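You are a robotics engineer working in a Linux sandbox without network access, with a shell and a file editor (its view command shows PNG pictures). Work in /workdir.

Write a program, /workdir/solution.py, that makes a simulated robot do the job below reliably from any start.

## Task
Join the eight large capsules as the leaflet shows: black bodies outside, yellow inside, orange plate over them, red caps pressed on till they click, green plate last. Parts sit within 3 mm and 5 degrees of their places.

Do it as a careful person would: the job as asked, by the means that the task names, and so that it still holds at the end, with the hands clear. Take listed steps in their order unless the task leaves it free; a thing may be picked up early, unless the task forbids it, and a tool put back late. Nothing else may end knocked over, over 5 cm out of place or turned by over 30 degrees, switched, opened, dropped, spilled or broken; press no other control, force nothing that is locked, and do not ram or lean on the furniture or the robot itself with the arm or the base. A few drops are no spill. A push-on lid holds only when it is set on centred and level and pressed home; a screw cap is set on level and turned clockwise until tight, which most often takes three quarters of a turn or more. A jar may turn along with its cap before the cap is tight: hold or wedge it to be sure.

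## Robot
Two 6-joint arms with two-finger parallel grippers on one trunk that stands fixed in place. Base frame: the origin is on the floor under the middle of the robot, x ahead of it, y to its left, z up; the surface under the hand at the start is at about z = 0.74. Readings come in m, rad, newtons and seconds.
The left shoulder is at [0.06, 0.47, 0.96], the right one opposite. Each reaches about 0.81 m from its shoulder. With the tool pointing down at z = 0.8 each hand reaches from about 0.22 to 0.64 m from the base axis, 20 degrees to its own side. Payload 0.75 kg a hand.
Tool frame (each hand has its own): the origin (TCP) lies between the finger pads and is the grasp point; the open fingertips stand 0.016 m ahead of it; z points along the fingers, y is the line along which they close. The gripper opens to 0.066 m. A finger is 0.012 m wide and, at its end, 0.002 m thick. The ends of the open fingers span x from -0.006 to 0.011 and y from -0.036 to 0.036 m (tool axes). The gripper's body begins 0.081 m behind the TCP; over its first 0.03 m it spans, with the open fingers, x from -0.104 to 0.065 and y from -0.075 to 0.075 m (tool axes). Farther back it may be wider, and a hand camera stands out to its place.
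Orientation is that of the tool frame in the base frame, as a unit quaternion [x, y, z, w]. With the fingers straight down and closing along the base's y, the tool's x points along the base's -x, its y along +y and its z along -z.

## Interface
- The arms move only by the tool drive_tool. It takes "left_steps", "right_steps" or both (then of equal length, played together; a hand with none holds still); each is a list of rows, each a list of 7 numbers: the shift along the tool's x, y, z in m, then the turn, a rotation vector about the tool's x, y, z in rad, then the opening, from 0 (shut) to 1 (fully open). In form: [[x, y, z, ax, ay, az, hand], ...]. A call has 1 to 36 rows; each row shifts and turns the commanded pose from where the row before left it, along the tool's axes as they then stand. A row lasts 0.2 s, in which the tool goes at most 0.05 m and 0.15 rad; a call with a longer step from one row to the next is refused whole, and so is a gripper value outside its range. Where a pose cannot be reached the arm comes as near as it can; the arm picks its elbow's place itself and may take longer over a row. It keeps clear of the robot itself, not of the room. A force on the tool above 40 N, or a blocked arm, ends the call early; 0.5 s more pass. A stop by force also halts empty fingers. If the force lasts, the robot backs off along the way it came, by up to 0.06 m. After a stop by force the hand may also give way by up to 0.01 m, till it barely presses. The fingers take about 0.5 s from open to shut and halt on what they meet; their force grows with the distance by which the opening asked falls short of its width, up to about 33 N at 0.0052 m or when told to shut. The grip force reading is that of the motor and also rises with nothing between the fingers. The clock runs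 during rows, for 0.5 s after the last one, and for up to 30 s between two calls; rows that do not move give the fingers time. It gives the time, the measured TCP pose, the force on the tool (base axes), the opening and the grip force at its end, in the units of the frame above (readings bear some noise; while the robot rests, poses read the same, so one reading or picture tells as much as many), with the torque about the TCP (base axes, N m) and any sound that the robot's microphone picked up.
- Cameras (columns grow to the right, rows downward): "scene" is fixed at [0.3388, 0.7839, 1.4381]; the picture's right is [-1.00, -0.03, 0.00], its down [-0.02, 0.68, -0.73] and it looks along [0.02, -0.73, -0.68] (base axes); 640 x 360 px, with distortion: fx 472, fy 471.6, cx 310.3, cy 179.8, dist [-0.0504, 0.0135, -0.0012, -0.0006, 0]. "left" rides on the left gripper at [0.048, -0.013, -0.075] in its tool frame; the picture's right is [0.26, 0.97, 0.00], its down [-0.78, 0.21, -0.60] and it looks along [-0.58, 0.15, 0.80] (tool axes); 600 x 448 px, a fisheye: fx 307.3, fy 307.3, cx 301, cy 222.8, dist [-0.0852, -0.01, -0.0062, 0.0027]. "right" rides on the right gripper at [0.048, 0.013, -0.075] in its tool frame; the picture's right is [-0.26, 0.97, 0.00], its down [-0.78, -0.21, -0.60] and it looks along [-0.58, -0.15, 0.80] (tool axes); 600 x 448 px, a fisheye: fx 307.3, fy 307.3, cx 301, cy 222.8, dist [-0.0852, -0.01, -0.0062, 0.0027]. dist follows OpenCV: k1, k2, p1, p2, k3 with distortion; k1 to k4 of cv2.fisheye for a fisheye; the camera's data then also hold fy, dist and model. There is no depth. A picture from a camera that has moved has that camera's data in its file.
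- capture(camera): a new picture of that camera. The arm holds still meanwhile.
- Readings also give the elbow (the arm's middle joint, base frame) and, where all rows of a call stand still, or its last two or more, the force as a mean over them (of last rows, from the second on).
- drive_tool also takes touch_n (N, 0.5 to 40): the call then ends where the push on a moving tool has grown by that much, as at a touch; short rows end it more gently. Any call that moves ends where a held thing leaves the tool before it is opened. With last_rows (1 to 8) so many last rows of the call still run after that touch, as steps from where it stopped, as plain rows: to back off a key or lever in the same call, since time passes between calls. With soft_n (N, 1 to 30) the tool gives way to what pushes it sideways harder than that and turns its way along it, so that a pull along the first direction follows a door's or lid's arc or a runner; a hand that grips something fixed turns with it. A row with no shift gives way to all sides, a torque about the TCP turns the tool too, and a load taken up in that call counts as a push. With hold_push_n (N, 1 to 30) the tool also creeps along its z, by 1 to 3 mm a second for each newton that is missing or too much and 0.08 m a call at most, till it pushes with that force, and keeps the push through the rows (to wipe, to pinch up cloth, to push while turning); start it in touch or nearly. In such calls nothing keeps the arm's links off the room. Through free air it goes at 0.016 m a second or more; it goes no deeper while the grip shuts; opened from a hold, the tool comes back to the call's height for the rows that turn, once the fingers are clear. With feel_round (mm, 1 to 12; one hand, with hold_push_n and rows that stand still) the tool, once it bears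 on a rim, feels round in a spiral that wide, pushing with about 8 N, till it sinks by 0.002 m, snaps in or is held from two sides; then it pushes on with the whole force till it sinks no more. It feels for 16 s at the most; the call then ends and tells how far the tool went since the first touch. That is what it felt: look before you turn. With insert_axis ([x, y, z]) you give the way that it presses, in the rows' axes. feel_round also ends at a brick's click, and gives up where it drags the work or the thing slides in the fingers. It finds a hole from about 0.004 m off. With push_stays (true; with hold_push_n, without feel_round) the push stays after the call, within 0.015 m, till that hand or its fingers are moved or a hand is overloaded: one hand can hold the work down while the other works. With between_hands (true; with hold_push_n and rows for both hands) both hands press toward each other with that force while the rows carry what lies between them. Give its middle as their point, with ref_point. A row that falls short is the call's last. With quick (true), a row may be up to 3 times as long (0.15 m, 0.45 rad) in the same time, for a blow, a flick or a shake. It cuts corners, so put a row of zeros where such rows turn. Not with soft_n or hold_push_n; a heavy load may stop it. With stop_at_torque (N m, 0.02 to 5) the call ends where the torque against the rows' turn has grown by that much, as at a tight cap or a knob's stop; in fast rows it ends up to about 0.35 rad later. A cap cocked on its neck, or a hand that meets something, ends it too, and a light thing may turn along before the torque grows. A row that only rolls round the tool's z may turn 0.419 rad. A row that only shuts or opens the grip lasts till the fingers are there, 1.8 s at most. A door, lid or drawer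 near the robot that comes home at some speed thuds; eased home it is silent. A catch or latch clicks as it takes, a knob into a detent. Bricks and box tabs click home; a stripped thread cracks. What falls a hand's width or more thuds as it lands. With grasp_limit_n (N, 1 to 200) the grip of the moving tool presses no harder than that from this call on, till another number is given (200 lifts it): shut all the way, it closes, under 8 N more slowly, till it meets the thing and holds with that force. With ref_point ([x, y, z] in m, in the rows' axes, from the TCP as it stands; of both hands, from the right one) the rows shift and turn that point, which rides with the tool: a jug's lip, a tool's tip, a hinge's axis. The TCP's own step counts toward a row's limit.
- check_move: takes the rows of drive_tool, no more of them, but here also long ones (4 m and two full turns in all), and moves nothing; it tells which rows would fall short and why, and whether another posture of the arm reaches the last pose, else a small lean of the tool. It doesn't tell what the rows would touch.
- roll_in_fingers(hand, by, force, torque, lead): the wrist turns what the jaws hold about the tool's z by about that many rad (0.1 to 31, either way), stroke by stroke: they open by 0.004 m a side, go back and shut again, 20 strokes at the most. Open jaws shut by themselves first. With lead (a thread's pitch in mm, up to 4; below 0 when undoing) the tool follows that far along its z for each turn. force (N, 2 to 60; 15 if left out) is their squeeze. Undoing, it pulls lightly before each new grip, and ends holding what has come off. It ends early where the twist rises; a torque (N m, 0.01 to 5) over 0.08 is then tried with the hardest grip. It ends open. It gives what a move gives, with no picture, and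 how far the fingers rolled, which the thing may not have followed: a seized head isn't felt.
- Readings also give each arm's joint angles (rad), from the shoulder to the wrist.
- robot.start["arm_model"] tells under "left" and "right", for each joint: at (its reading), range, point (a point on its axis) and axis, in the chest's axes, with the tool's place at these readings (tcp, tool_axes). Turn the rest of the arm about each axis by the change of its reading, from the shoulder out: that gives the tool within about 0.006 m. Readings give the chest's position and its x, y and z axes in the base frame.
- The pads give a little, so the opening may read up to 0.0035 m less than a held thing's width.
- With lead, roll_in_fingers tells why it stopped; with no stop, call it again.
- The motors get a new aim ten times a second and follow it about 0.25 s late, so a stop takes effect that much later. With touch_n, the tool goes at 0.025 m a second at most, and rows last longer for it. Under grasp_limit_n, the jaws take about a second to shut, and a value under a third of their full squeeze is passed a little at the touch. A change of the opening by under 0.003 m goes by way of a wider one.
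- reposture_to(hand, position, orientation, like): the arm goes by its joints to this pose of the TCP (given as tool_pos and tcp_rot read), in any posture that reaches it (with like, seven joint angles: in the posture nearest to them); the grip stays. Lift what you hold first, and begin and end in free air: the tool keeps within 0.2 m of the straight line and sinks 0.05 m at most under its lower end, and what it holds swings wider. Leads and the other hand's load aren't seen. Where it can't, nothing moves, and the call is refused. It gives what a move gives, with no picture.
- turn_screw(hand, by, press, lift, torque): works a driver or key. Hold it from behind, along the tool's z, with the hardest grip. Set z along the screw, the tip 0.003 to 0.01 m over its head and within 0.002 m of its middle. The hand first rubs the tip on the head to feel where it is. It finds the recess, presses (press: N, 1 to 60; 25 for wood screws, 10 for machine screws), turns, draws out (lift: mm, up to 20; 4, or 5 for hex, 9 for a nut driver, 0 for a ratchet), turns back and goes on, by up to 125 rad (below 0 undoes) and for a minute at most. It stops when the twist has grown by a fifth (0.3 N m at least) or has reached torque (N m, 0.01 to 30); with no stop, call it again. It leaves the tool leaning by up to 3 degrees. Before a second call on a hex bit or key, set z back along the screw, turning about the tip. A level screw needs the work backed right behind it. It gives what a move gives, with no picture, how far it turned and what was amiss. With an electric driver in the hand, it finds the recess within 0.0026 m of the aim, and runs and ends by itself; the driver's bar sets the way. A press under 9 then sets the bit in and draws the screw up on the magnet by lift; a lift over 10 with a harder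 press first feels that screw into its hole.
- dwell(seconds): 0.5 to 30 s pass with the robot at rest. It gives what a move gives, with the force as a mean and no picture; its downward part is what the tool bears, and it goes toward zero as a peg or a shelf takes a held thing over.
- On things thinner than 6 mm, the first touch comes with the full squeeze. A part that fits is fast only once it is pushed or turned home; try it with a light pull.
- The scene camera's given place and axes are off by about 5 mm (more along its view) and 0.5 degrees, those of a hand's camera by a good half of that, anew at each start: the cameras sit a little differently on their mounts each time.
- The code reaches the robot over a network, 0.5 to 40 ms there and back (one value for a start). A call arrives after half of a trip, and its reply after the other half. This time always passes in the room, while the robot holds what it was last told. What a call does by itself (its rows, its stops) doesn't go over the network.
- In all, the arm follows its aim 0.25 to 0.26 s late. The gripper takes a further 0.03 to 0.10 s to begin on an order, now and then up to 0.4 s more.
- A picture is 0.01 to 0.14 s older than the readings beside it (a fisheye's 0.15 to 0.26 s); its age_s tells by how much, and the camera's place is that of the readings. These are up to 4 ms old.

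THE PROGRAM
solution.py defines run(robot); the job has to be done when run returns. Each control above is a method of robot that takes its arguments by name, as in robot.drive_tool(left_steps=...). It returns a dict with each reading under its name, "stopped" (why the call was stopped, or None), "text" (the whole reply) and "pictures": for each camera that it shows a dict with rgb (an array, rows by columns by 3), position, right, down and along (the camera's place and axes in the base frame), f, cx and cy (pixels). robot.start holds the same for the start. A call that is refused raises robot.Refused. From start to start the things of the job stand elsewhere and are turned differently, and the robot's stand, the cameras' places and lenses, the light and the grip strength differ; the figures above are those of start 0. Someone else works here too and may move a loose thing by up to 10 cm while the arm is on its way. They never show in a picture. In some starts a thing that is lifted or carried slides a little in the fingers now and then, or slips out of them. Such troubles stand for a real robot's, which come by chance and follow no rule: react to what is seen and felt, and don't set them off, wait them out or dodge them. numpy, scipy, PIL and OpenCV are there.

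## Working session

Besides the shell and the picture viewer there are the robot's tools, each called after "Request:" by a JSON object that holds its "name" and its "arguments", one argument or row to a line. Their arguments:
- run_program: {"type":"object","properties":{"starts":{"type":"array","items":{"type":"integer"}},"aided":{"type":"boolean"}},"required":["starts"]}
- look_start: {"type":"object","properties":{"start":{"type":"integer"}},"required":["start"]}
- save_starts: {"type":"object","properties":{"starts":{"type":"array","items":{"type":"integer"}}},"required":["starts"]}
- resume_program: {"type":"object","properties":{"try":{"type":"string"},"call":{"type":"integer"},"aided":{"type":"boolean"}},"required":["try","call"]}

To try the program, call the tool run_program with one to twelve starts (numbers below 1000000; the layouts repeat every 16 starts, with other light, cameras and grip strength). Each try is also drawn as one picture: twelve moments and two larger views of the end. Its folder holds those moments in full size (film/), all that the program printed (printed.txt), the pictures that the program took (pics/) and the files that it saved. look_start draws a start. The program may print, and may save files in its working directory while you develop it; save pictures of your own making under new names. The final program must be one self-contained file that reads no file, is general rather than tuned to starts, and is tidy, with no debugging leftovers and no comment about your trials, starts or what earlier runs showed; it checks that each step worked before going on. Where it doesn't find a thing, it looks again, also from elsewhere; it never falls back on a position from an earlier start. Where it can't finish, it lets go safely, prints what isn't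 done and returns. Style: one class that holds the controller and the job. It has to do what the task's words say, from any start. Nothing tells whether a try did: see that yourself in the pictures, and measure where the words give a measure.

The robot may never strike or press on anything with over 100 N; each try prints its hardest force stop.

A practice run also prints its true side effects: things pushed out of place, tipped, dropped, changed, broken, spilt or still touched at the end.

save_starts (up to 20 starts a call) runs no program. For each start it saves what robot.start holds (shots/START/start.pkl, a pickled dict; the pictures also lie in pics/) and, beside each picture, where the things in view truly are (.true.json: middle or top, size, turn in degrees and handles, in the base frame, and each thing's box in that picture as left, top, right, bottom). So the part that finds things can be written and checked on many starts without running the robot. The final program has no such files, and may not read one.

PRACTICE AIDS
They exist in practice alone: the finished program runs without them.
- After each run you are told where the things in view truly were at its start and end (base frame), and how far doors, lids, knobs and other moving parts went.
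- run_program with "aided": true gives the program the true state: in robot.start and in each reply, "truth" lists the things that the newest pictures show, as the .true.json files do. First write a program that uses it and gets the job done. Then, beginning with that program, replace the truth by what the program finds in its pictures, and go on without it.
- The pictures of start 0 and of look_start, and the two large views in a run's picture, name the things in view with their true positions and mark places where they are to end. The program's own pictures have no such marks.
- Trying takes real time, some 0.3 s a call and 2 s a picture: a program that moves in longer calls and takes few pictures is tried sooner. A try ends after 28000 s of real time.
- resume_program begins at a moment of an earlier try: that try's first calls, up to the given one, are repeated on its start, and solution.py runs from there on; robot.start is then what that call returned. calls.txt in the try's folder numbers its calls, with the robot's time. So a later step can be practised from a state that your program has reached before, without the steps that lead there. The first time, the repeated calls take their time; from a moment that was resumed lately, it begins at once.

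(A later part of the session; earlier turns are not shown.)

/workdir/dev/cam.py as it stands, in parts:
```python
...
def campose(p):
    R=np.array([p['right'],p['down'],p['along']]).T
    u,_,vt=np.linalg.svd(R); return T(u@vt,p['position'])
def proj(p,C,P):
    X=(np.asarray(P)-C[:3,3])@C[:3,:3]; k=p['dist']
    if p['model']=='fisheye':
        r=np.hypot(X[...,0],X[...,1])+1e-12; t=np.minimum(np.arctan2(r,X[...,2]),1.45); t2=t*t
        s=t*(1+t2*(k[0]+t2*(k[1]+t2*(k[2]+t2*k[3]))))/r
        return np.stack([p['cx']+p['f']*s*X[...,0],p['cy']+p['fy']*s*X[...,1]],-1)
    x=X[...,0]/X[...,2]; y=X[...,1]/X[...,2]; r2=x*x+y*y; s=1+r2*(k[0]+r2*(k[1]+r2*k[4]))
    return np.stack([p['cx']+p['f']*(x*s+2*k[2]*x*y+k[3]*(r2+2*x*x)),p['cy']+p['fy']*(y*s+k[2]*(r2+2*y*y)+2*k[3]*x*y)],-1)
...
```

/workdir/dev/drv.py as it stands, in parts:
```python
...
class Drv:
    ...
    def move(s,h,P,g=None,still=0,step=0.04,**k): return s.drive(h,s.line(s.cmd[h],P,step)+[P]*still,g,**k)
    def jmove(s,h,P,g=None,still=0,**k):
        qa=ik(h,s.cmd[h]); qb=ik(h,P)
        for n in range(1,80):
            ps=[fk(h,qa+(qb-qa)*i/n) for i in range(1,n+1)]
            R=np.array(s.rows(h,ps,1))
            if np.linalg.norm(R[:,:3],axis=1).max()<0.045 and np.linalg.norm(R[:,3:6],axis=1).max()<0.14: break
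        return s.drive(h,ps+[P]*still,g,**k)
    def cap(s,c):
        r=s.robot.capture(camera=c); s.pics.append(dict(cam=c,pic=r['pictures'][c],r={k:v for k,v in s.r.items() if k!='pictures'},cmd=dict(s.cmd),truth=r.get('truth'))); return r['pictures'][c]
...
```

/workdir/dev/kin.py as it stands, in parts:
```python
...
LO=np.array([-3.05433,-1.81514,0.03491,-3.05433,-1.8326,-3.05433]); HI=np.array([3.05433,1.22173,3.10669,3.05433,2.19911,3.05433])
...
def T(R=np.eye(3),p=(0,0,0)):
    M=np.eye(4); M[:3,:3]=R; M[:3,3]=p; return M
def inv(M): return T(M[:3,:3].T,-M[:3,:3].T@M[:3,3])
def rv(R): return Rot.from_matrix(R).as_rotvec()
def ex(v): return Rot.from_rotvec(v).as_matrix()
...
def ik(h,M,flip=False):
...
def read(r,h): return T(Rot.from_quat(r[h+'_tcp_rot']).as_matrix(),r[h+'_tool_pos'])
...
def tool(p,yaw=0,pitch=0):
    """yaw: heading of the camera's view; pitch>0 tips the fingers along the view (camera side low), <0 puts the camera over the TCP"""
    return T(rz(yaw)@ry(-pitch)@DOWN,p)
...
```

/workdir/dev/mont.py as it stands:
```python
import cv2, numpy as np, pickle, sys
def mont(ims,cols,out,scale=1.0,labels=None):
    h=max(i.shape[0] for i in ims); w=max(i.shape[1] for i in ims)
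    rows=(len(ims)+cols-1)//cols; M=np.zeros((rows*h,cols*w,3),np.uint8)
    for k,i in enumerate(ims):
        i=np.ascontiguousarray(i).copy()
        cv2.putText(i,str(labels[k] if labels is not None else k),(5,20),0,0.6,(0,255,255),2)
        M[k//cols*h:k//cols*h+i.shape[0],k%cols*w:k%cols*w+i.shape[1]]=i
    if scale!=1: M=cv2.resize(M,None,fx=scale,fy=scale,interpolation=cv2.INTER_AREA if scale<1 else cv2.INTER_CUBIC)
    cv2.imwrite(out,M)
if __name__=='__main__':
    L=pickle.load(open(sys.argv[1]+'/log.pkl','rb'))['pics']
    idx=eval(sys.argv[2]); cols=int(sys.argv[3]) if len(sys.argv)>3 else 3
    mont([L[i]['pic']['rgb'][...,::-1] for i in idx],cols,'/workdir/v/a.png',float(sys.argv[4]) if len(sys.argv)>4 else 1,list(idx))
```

View /workdir/v/a.png

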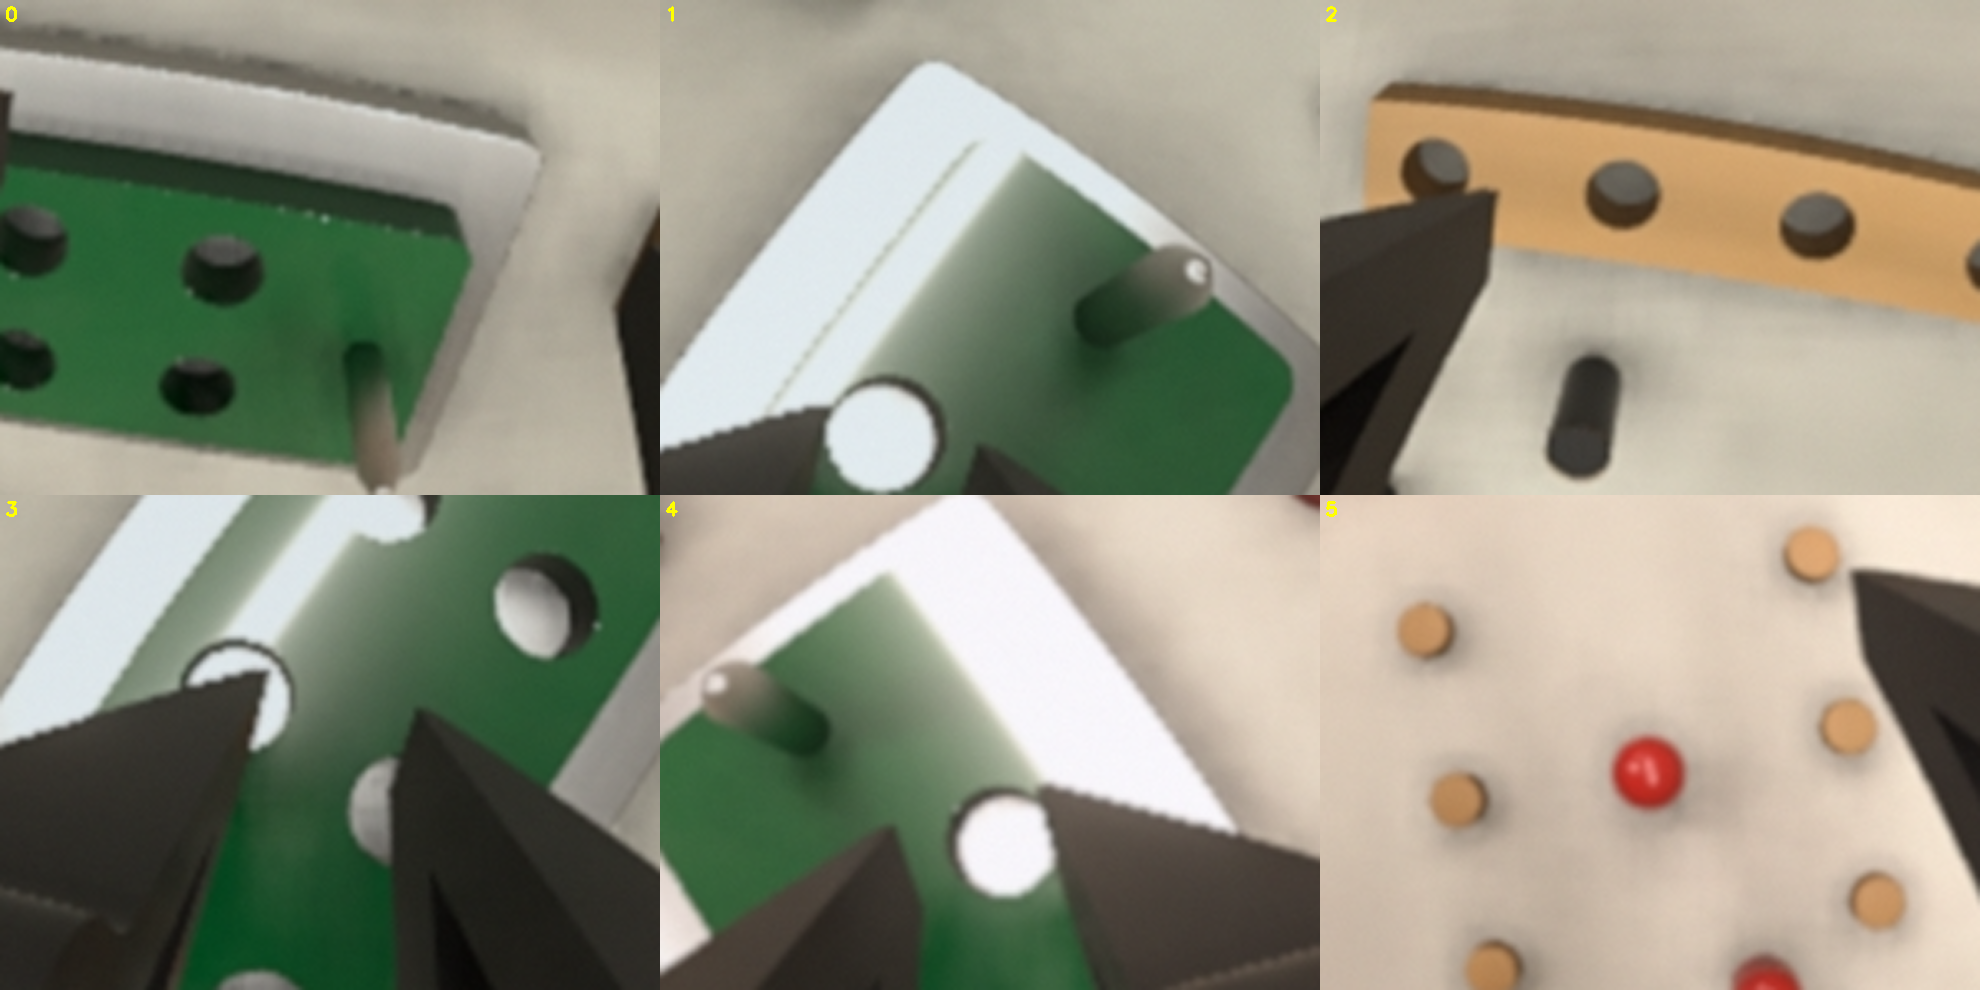

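```bash
cd /workdir/dev; cat > edge.py <<'EOF'
import numpy as np, cv2
from cam import *
# signatures over (log light, warmth, greenness): inside minus outside, scaled so that a clear edge gives about 1
SIG=np.array([[0,1/0.5,0],[1/0.6,0,0],[0,0,1/0.4],[0,1/0.35,0],[1/0.3,0,0],[0,1/1.0,0]],np.float32)
SIGNED=np.array([1,1,1,0,0,1],bool)
WARM,WALL,GREEN,TINT,ANY,ORANGE=range(6)
def ring(x,y,z,r,hole,kind,n=12):
    a=(np.arange(n)+0.5)*2*np.pi/n; d=np.c_[np.cos(a),np.sin(a),0*a]
    return np.c_[d*r+[x,y,z],-d if hole else d,np.full(n,kind)]
def rect(x,y,z,hx,hy,kind,step=0.008,corner=0.004):
    out=[]
    for s in (-1,1):
        for t in np.linspace(-hy+corner,hy-corner,int(2*hy/step)+1): out.append([x+s*hx,y+t,z,s,0,0,kind])
        for t in np.linspace(-hx+corner,hx-corner,int(2*hx/step)+1): out.append([x+t,y+s*hy,z,0,s,0,kind])
    return np.array(out)
G0=dict(bx0=-0.195,bx1=0.125,by=0.315,bz=0.752,rx0=-0.02,rx1=-0.11,ry=0.22,rp=0.04,rhx=0.014,rhy=0.08,rz=0.764,rr=0.008,
        px0=-0.02,px1=-0.11,py=-0.22,pp=0.04,pz=0.757,pr=0.0065,sx=0.044,sy=0.11,sz=0.760,gx=0.029,gy=0.098,gz=0.776,hx=0.014,hp=0.036,hr=0.0078,
        ox=-0.125,oz=0.770,ohx=0.029,ohy=0.098,ohr=0.0085,opy=0.085,opr=0.0045,cx=0.09,cy=-0.213,cz=0.777,chr=0.009,chx=0.029,chy=0.098,cpr=0.0045)
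def model(g,plates=True):
    E=[rect((g['bx0']+g['bx1'])/2,0,g['bz'],(G0['bx1']-G0['bx0'])/2,G0['by'],TINT,0.012)]
    E[0][:,0]=np.interp(E[0][:,0]-(g['bx0']+g['bx1'])/2,[-0.16,0.16],[g['bx0'],g['bx1']]); E[0][:,1]*=g['by']/G0['by']
    def sized(x,y,z,hx,hy,hx0,hy0,kind):
        e=rect(0,0,z,hx0,hy0,kind); e[:,0]=e[:,0]*hx/hx0+x; e[:,1]=e[:,1]*hy/hy0+y; return e
    for x in (g['rx0'],g['rx1']):
        E.append(sized(x,g['ry'],g['rz'],g['rhx'],g['rhy'],0.014,0.08,WARM))
        E+=[ring(x,g['ry']+k*g['rp'],g['rz'],g['rr'],1,WALL) for k in (-1.5,-.5,.5,1.5)]
    for x in (g['px0'],g['px1']): E+=[ring(x,g['py']+k*g['pp'],g['pz'],g['pr'],0,WARM) for k in (-1.5,-.5,.5,1.5)]
    E.append(sized(0,0,g['sz'],g['sx'],g['sy'],0.044,0.11,ANY)); E.append(sized(0,0,g['gz'],g['gx'],g['gy'],0.029,0.098,GREEN))
    H=[(s*g['hx'],k*g['hp']) for s in (-1,1) for k in (-1.5,-.5,.5,1.5)]
    E+=[ring(x,y,g['gz'],g['hr'],1,GREEN,16) for x,y in H]
    if plates:
        E.append(sized(g['ox'],0,g['oz'],g['ohx'],g['ohy'],0.029,0.098,ORANGE))
        E+=[ring(x+g['ox'],y,g['oz'],g['ohr'],1,ORANGE) for x,y in H]+[ring(g['ox'],s*g['opy'],g['oz'],g['opr'],1,ORANGE,8) for s in (-1,1)]
        E.append(sized(g['cx'],g['cy'],g['cz'],g['chx'],g['chy'],0.029,0.098,GREEN))
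        E+=[ring(x+g['cx'],y+g['cy'],g['cz'],g['chr'],1,GREEN) for x,y in H]+[ring(g['cx'],g['cy']+s*g['opy'],g['cz'],g['cpr'],1,GREEN,8) for s in (-1,1)]
    return np.vstack(E)
def features(p):
    if 'feat' not in p:
        I=cv2.GaussianBlur(p['rgb'].astype(np.float32),(0,0),0.8); L=np.log(I+15)
        p['smooth']=I
        p['feat']=np.dstack([np.log(I.mean(2)+15),L[...,0]-L[...,2],L[...,1]-(L[...,0]+L[...,2])/2])
        ok=np.ones(I.shape[:2],np.uint8)
        if p['model']=='fisheye':
            dark=((I.max(2)<85)&(np.abs(p['feat'][...,2])<0.15)).astype(np.uint8)
            dark=cv2.morphologyEx(dark,cv2.MORPH_OPEN,np.ones((3,3)))
            n,lab=cv2.connectedComponents(dark); bad=np.isin(lab,[k for k in np.unique(np.r_[lab[-1],lab[:,0],lab[:,-1]]) if k])
            ok=1-cv2.dilate(bad.astype(np.uint8),np.ones((7,7)))
        ok[:3]=ok[-3:]=0; ok[:,:3]=ok[:,-3:]=0
        p['ok']=ok
    return p['feat']
def sample(img,uv):
    uv=uv.astype(np.float32); return cv2.remap(img,uv[...,0],uv[...,1],cv2.INTER_LINEAR,borderMode=cv2.BORDER_REPLICATE)
def inside(p,uv):
    h,w=p['ok'].shape; return p['ok'][np.clip(uv[...,1].round().astype(int),0,h-1),np.clip(uv[...,0].round().astype(int),0,w-1)]>0
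def view(p,C,E):
    P=E[:,:3]; n=E[:,3:6]; t=np.cross([0,0,1.],n)
    uv=proj(p,C,P); dt=proj(p,C,P+1e-4*t)-uv; dn=proj(p,C,P+1e-4*n)-uv
    N=np.c_[dt[:,1],-dt[:,0]]; N/=np.linalg.norm(N,axis=1)[:,None]+1e-12; N*=np.sign((N*dn).sum(1))[:,None]
    d=C[:3,3]-P; facing=(d*n).sum(1)/np.linalg.norm(d,axis=1)
    kind=np.where(facing>0.12,WALL,E[:,6]).astype(int)
    X=(P-C[:3,3])@C[:3,:3]
    ok=(X[:,2]>0.45*np.linalg.norm(X,axis=1))&((facing>0.2)|(facing<0.08))
    return uv,N,kind,ok
def jac(p,C,P):
    uv=proj(p,C,P); J=np.empty((len(P),2,6))
    for k in range(6):
        d=np.zeros(6); d[k]=1e-5; J[:,:,k]=(proj(p,nudge(C,d),P)-uv)/1e-5
    return J
def nudge(C,d): return T(ex(d[3:])@C[:3,:3],C[:3,3]+d[:3])
def delta(A,B): return np.r_[B[:3,3]-A[:3,3],rv(B[:3,:3]@A[:3,:3].T)]
def trace(p,uv,N,kind,reach):
    s=np.arange(-reach-2,reach+3); U=uv[:,None]+s[None,:,None]*N[:,None]
    F=sample(p['feat'],U); f=(F*SIG[kind][:,None]).sum(2)
    r=f[:,:-4]-f[:,4:]; r=np.where(SIGNED[kind][:,None],r,np.abs(r))*inside(p,U[:,2:-2])
    I=sample(p['smooth'],U); g=np.linalg.norm(I[:,2:]-I[:,:-2],axis=2)
    c=g[:,1:-1]; peak=(c>=g[:,:-2])&(c>g[:,2:])&(r>0.25)
    off=s[2:-2]+0.5*(g[:,:-2]-g[:,2:])/np.minimum(g[:,:-2]-2*c+g[:,2:],-1e-6)
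    return off,np.where(peak,np.minimum(r,1),0)
def refine(p,C,E,C0,W0,scales=(3,2,1.2,0.8,0.6,0.6)):
    for k,sc in enumerate(scales):
        uv,N,kind,ok=view(p,C,E); ok&=inside(p,uv); idx=np.flatnonzero(ok)
        if len(idx)<10: return C,0,W0,None
        uv,N,kind=uv[ok],N[ok],kind[ok]
        off,st=trace(p,uv,N,kind,int(2.5*sc+2)); J=np.einsum('ni,nik->nk',N,jac(p,C,E[ok,:3])); d=np.zeros(6); d0=delta(C0,C)
        for it in range(3):
            res=off-(J@d)[:,None]; w=st/(1+(res/sc)**2)**2; j=w.argmax(1); a=np.arange(len(j)); w=w[a,j]; o=off[a,j]
            H=(J*w[:,None]).T@J/1.0+W0; d=np.linalg.solve(H,J.T@(w*o)/1.0-W0@d0)
        C=nudge(C,d)
    return C,w.sum(),H,dict(idx=idx,uv=uv,N=N,o=o,w=w,kind=kind)
def coarse(p,C0,E,cov,n=4000,keep=4,rng=np.random.default_rng(0)):
    uv,N,kind,ok=view(p,C0,E); h,w=p['ok'].shape
    ok&=(uv[:,0]>0)&(uv[:,0]<w)&(uv[:,1]>0)&(uv[:,1]<h); idx=np.flatnonzero(ok); idx=rng.permutation(idx)[:400]
    uv,N,kind=uv[idx],N[idx],kind[idx]; J=jac(p,C0,E[idx,:3]).astype(np.float32)
    F=cv2.resize(p['feat'],None,fx=.5,fy=.5,interpolation=cv2.INTER_AREA); okm=p['ok'][::2,::2]
    gx=cv2.Sobel(F,-1,1,0)/4; gy=cv2.Sobel(F,-1,0,1)/4
    b=np.round(np.arctan2(N[:,1],N[:,0])/(np.pi/6)).astype(int)%12; keys,which=np.unique(kind*12+b,return_inverse=True); maps=[]
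    for key in keys:
        k,a=key//12,key%12*np.pi/6; x,y=gx@SIG[k],gy@SIG[k]; r=-(x*np.cos(a)+y*np.sin(a)); t=np.abs(y*np.cos(a)-x*np.sin(a))
        r=np.clip((r if SIGNED[k] else np.abs(r))-t,0,0.7)*okm
        maps.append(cv2.GaussianBlur(cv2.dilate(r.astype(np.float32),np.ones((2,2))),(0,0),1.0))
    maps=np.array(maps); A=np.linalg.cholesky(cov)
    def score(Z):
        U=(uv[:,:,None].astype(np.float32)+J@(A@Z.T).astype(np.float32))/2+0.5
        return maps[which[:,None],np.clip(U[:,1].astype(int),0,maps.shape[1]-1),np.clip(U[:,0].astype(int),0,maps.shape[2]-1)].sum(0)-0.3*(Z**2).sum(1)
    Z=rng.normal(size=(n,6)); s=score(Z)
    for sig in (0.3,0.15,0.08):
        best=Z[np.argsort(-s)[:30]]; Z=np.vstack([best,np.repeat(best,40,0)+sig*rng.normal(size=(1200,6))]); s=score(Z)
    out=[]
    for i in np.argsort(-s)[:200]:
        if all(np.abs(J@(A@(Z[i]-z))).mean()>4 for z in out): out.append(Z[i])
        if len(out)==keep: break
    return [nudge(C0,A@z) for z in out]
def locate(p,C0,E,cov):
    features(p); W0=np.linalg.inv(cov)
    return max((refine(p,C,E,C0,W0) for C in coarse(p,C0,E,cov)),key=lambda r:r[1])
def draw(p,info,f=1):
    im=cv2.resize(p['rgb'][...,::-1],None,fx=f,fy=f,interpolation=cv2.INTER_CUBIC).copy()
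    if info:
        for u,w in zip(info['uv'],info['w']): cv2.circle(im,tuple(((u+0.5)*f-0.5).round().astype(int)),1,(255,0,0) if w>0.25 else (0,0,255),-1)
    return im
EOF
cat > calib1.py <<'EOF'
from edge import *; import pickle,time
from mont import mont
np.set_printoptions(suppress=True,linewidth=200,precision=2)
L=pickle.load(open('../runs/004_start0/log.pkl','rb'))['pics'][1:]
O=np.array([0.47,0.01,0,0,0,0,0])
g=dict(G0); cov=np.diag([0.008]*3+[0.05]*3)**2; W0=np.linalg.inv(cov)
E=model(g)+O; t=time.time()
C=[locate(l['pic'],campose(l['pic']),E,cov)[0] for l in L]; print((time.time()-t)/len(L))
free=[k for k in g if k not in ('bz','ox','oz')]
for rnd,sc in enumerate((3,3,2,2,1.5,1,1,0.7,0.7)):
    E=model(g)+O; dE=[(model({**g,k:g[k]+1e-5})+O-E)[:,:3]/1e-5 for k in free]
    Hs=np.eye(len(free))/0.02**2; bs=np.zeros(len(free)); infos=[]
    for i,l in enumerate(L):
        p=l['pic']; C[i],s,H,info=refine(p,C[i],E,campose(p),W0,(sc,sc)); infos.append((s,info))
        idx=info['idx']; J=np.einsum('ni,nik->nk',info['N'],jac(p,C[i],E[idx,:3])); w=info['w']
        o=info['o']+((info['uv']-proj(p,C[i],E[idx,:3]))*info['N']).sum(1)
        B=np.array([-(J[:,:3]*d[idx]).sum(1) for d in dE]).T
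        Hc=(J*w[:,None]).T@J+W0; X=(J*w[:,None]).T@B
        Hs+=(B*w[:,None]).T@B-X.T@np.linalg.solve(Hc,X); bs+=B.T@(w*o)-X.T@np.linalg.solve(Hc,J.T@(w*o)-W0@delta(campose(p),C[i]))
    d=np.linalg.solve(Hs,bs)
    for k,x in zip(free,d): g[k]+=x
    print(sc,np.mean([s for s,_ in infos]))
print({k:round(float(v)*1e3,2) for k,v in g.items()})
for i,l in enumerate(L):
    d=delta(campose(l['pic']),C[i]); print(i+1,l['cam'],int(infos[i][0]),len(infos[i][1]['w']),d[:3]*1e3,np.degrees(d[3:]))
pickle.dump((g,C),open('calib1.pkl','wb'))
mont([draw(L[i]['pic'],infos[i][1]) for i in (0,4,9,13,22,36)],3,'../v/a.png')
EOF
python3 calib1.py
```

```text
0.1076948344707489
3 255.95021128279342
3 294.49330531355906
2 287.6419467116563
2 287.7861316350666
1.5 279.8692697530472
1 264.25523026190064
1 264.2917544168025
0.7 245.18595493378734
0.7 245.37902362043133
{'bx0': -194.36, 'bx1': 124.22, 'by': 314.45, 'bz': 752.0, 'rx0': -20.02, 'rx1': -110.03, 'ry': 220.25, 'rp': 40.04, 'rhx': 15.02, 'rhy': 76.21, 'rz': 766.23, 'rr': 7.41, 'px0': -19.88, 'px1': -109.95, 'py': -220.06, 'pp': 40.02, 'pz': 759.0, 'pr': 6.1, 'sx': 44.79, 'sy': 109.9, 'sz': 763.82, 'gx': 28.92, 'gy': 98.04, 'gz': 777.89, 'hx': 13.98, 'hp': 36.03, 'hr': 7.59, 'ox': -125.0, 'oz': 770.0, 'ohx': 28.87, 'ohy': 97.83, 'ohr': 7.84, 'opy': 84.07, 'opr': 4.45, 'cx': 90.05, 'cy': -213.17, 'cz': 777.23, 'chr': 8.69, 'chx': 28.8, 'chy': 97.82, 'cpr': 4.09}
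1 left 209 397 [ 3.2   2.57 -2.43] [ 3.67 -0.66 -1.51]
2 left 183 308 [ 1.9   1.31 -2.79] [ 3.53 -0.61 -1.86]
3 left 321 741 [ 4.63 -2.23  0.96] [ 3.51 -0.41 -1.73]
4 left 287 502 [ 2.19  1.55 -4.41] [ 3.28 -1.88 -1.48]
5 left 290 484 [ 2.02  0.62 -4.4 ] [ 3.45 -1.76 -1.2 ]
6 left 321 655 [ 4.13 -1.3  -0.36] [ 3.29 -1.38 -1.43]
7 left 204 368 [ 2.57 -1.5  -1.62] [ 3.34 -1.19 -1.29]
8 left 195 305 [-0.55 -0.49 -5.86] [ 3.86 -1.33 -0.86]
9 left 304 467 [-3.54 -4.08 -7.21] [ 3.79 -0.65 -1.68]
10 left 382 676 [-4.68 -8.64 -7.24] [ 3.49 -0.6  -1.91]
11 left 321 581 [-5.23 -9.03 -7.16] [ 3.33 -0.5  -2.27]
12 left 292 491 [-5.49 -9.09 -7.14] [ 3.2  -0.37 -2.48]
13 left 220 356 [-5.52 -9.24 -7.2 ] [ 3.17 -0.35 -2.51]
14 left 147 247 [-4.89 -8.68 -7.29] [ 3.43 -0.84 -1.82]
15 left 256 395 [-7.16 -6.37 -7.56] [ 2.76 -0.27 -3.24]
16 left 388 527 [-6.61 -4.7  -9.46] [ 3.16 -0.69 -2.83]
17 left 179 270 [-5.74 -7.03 -7.11] [ 2.99  0.49 -3.17]
18 left 287 549 [ -4.29 -10.66  -7.92] [ 3.21  0.78 -2.57]
19 left 103 150 [-6.32 -5.87 -6.33] [ 2.3   0.78 -3.65]
20 left 177 294 [-4.51 -4.62 -8.67] [ 3.54  0.54 -2.3 ]
21 right 195 500 [ 2.69 -2.98  1.15] [-1.48 -0.11  2.8 ]
22 right 165 405 [ 2.16 -2.22  0.78] [-1.48  0.01  2.96]
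23 right 291 653 [2.72 0.53 2.2 ] [-1.32  0.08  2.85]
24 right 289 554 [ 2.06 -1.96  0.94] [-1.55 -0.4   2.81]
25 right 252 517 [ 1.81 -1.81  1.12] [-1.57 -0.41  2.66]
26 right 305 618 [ 3.03 -0.07  2.59] [-1.28 -0.18  2.74]
27 right 216 415 [ 1.79 -0.8   1.8 ] [-1.74 -0.56  2.69]
28 right 190 430 [ 0.33 -1.97  0.57] [-1.74 -0.12  2.57]
29 right 217 448 [-1.46 -0.52 -1.12] [-1.64 -0.46  3.26]
30 right 340 669 [-2.35  1.19 -1.55] [-1.99 -0.79  2.79]
31 right 327 618 [-2.3   1.22 -1.41] [-1.93 -0.72  2.94]
32 right 286 528 [-2.26  2.2  -0.97] [-1.84 -0.67  3.03]
33 right 249 456 [-2.64  1.77 -1.51] [-1.8  -0.66  3.03]
34 right 218 363 [-2.34  0.99 -1.46] [-1.99 -0.87  2.68]
35 right 210 355 [-3.1   0.68 -1.13] [-1.14 -0.75  3.44]
36 right 279 463 [-2.16 -0.15 -1.3 ] [-1.3  -0.82  3.24]
37 right 172 340 [-2.04  0.56 -1.55] [-1.13 -0.53  3.42]
38 right 281 718 [-1.69  2.06 -2.19] [-1.62 -0.28  3.17]
39 right 61 163 [-2.85  0.92 -1.14] [-0.87 -0.71  3.59]
40 right 186 390 [-0.83 -1.1  -2.18] [-1.31 -0.53  3.18]
```

View /workdir/v/a.png

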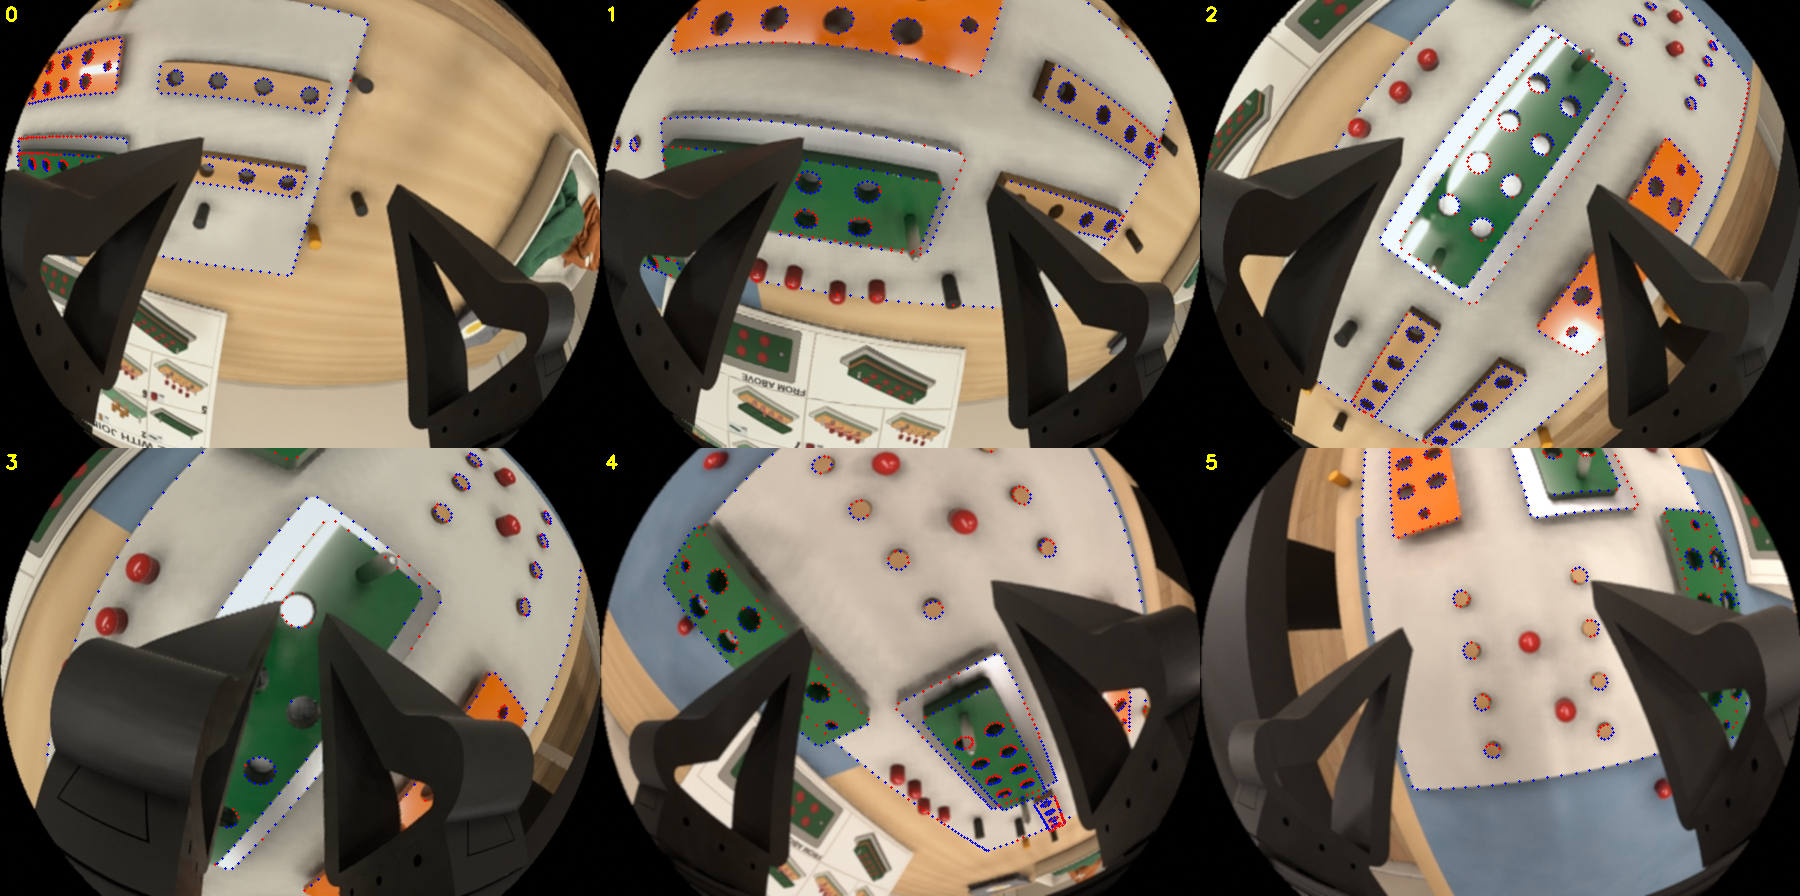

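```bash
cd /workdir/dev; cat > calib2.py <<'EOF'
from edge import *; import pickle,time
np.set_printoptions(suppress=True,linewidth=200,precision=2)
L=pickle.load(open('../runs/004_start0/log.pkl','rb'))['pics'][1:]
g,C=pickle.load(open('calib1.pkl','rb'))
def grav(h,q):
    M,pts,ax=fk(h,q,True)
    e,w=pts[2],pts[3]
    masses=[(1,0.8,(pts[0]+e)/2),(2,0.85,(e+w)/2),(5,0.8,(M@[-0.01,0,-0.1,1])[:3])]
    return np.array([sum(np.cross(c-pts[j],[0,0,-9.81*m])@ax[j] for k,m,c in masses if k>=j) for j in range(6)])
for h in SH:
    D=[];A=[];prev=None;ids=[]
    for i,l in enumerate(L):
        if l['cam']!=h: continue
        Cr=campose(l['pic']); q=ik(h,read(l['r'],h)); M,pts,ax=fk(h,q,True)
        J=np.array([np.r_[np.cross(a,Cr[:3,3]-p),a] for p,a in zip(pts,ax)]).T
        Mo=np.zeros((6,6)); Mo[:3,:3]=M[:3,:3]; Mo[3:,3:]=M[:3,:3]
        e=ik(h,l['cmd'][h])-q
        A.append(np.hstack([J,Mo,J*grav(h,q),J*np.sign(e+[0,0.01,0,0,0,0])])); D.append(delta(Cr,C[i])); ids.append(i+1)
    A=np.array(A);D=np.array(D); w=np.array([1/0.0005]*3+[1/0.002]*3)
    for name,pr in (('off+mount',[0.05]*6+[0.003]*3+[0.005]*3+[1e-7]*12),('+grav',[0.05]*6+[0.003]*3+[0.005]*3+[0.01]*6+[1e-7]*6),('+play',[0.05]*6+[0.003]*3+[0.005]*3+[0.01]*6+[0.01]*6)):
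        a=(A*w[None,:,None]).reshape(-1,A.shape[2]); b=(D*w).ravel()
        x=np.linalg.solve(a.T@a+np.diag(1/np.array(pr)**2),a.T@b); R=D-A@x
        print(h,name,'rms',R[:,:3].std(0)*1e3,np.degrees(R[:,3:].std(0)),'\n  off deg',np.degrees(x[:6]),'mount',x[6:9]*1e3,np.degrees(x[9:12]),'\n  grav mrad/Nm',x[12:18]*1e3,'play mrad',x[18:]*1e3)
EOF
python3 calib2.py
```

```text
left off+mount rms [0.98 0.99 0.96] [0.14 0.09 0.19] 
  off deg [ 0.93  0.78 -1.58 -3.72  2.46  0.91] mount [-1.31  0.91  3.85] [ 0.19 -0.26 -0.07] 
  grav mrad/Nm [ 0. -0. -0.  0. -0.  0.] play mrad [-0. -0. -0. -0.  0. -0.]
left +grav rms [1.02 0.9  0.79] [0.1  0.12 0.16] 
  off deg [ 0.92  1.33 -0.66 -3.69  2.44  0.87] mount [-1.01  1.15  2.91] [ 0.23 -0.27 -0.05] 
  grav mrad/Nm [ 0.   -0.86 -5.27 -2.13  1.25  0.3 ] play mrad [-0. -0. -0. -0. -0. -0.]
left +play rms [0.89 0.76 0.77] [0.11 0.12 0.16] 
  off deg [ 0.91  1.29 -0.22 -3.64  2.39  0.88] mount [-0.89  1.37  2.7 ] [ 0.23 -0.24 -0.04] 
  grav mrad/Nm [ 0.   -0.61 -7.75  1.96  4.31  0.21] play mrad [-0.98 -0.35 -1.33 -1.3  -1.05 -0.71]
right off+mount rms [0.4  0.57 0.67] [0.09 0.07 0.09] 
  off deg [ 0.16  0.32 -0.82 -1.11  1.52 -2.15] mount [-1.92  1.02  0.14] [ 0.1  -0.27 -0.05] 
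  grav mrad/Nm [ 0. -0. -0.  0. -0. -0.] play mrad [-0. -0. -0.  0.  0.  0.]
right +grav rms [0.31 0.55 0.4 ] [0.07 0.1  0.09] 
  off deg [ 0.15  0.84 -0.47 -1.09  1.45 -2.19] mount [-1.64  0.79 -0.66] [ 0.08 -0.25 -0.04] 
  grav mrad/Nm [ 0.   -0.85 -2.21  1.94  5.66 -0.11] play mrad [-0.  0. -0.  0. -0.  0.]
right +play rms [0.34 0.54 0.39] [0.07 0.1  0.09] 
  off deg [ 0.15  0.84 -0.45 -1.08  1.46 -2.19] mount [-1.65  0.77 -0.61] [ 0.09 -0.25 -0.04] 
  grav mrad/Nm [ 0.   -0.86 -2.32  2.39  3.77 -0.12] play mrad [-0.16  0.07 -0.03  0.1  -0.51  0.19]
```

```bash
cd /workdir
cat > solution.py <<'EOF'
import sys; sys.path.insert(0,'/workdir/dev')
from drv import *
import json,os,re
np.set_printoptions(suppress=True,linewidth=200)
def good(h,P):
    q=ik(h,P)
    if q is None or (q<LO+0.08).any() or (q>HI-0.08).any() or q[2]<0.5 or q[4]<0.35 or abs(q[3])>1.4: return None
    return q
def run(robot):
    d=Drv(robot)
    n=int(re.search(r'start(\d+)',os.getcwd()).group(1))%16
    things={tuple(t['centre']):t for c in ('scene','left','right') for t in json.load(open(f'/workdir/shots/{n}/pics/000_{c}.true.json'))['things']}.values()
    O=np.array([t['centre'] for t in things if 'middle' in t['name']][0])+[0.125,0,0]; O[2]=0
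    park={'left':tool([0.2,0.62,1.0],0.8),'right':tool([0.2,-0.62,1.0],-0.8)}
    d.jmove('right',park['right'],quiet=True); d.jmove('left',park['left'],quiet=True); d.cap('scene')
    def look(h,target,dist,g,pitches=(-0.55,-0.45,-0.65),aim=(0,0,0)):
        q0=ik(h,d.cmd[h]); best=None
        for k,pitch in enumerate(pitches):
            for yaw in np.arange(0,6.28,0.17):
                P=tool([0,0,0],yaw,pitch); cam=np.array([0.048,0,-0.075]); dirn=np.array([-0.4,0,0.9165])
                P[:3,3]=target-P[:3,:3]@(cam+dirn*dist)
                q=good(h,P)
                if q is None or (P@[-0.104,0,-0.1,1])[0]>O[0]+0.15: continue
                c=np.abs(q-q0).sum()*0.2+k+abs(q[3])
                if best is None or c<best[0]: best=(c,P)
        if best is None: print('skip',h,target); return False
        up=d.cmd[h].copy(); up[2,3]=max(up[2,3],0.87); d.move(h,up,quiet=True)
        up=best[1].copy(); up[2,3]=max(up[2,3],0.87); d.jmove(h,up,g,quiet=True); d.move(h,best[1],still=2,quiet=True); d.cap(h); return True
    for h,s in (('left',1),('right',-1)):
        for (x,y),g in zip(((-0.04,0.36),(-0.1,0.2),(0.02,0.2),(-0.1,0.03),(0.0,0.05)),(1,0.5,0.22,0.0,1)):
            look(h,O+[x,s*y,0.74],0.27,g)
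        k=0
        for t in things:
            c=np.array(t['centre'])
            if (c[1]>0)!=(h=='left'): continue
            if t['tilt']>20 or ('capping' in t['name']):
                look(h,c,0.19 if 'capping' in t['name'] else 0.14,1); look(h,c,0.17,1,(-0.1,-0.25,-0.4))
            elif k<2 and 'plate' not in t['name']: k+=look(h,c,0.15,1)
        up=d.cmd[h].copy(); up[2,3]=max(up[2,3],0.87); d.move(h,up,quiet=True)
        d.jmove(h,park[h],quiet=True)
    pickle.dump(dict(log=d.log,pics=d.pics,O=O),open('log.pkl','wb'))
EOF
```

```text
(no output)
```

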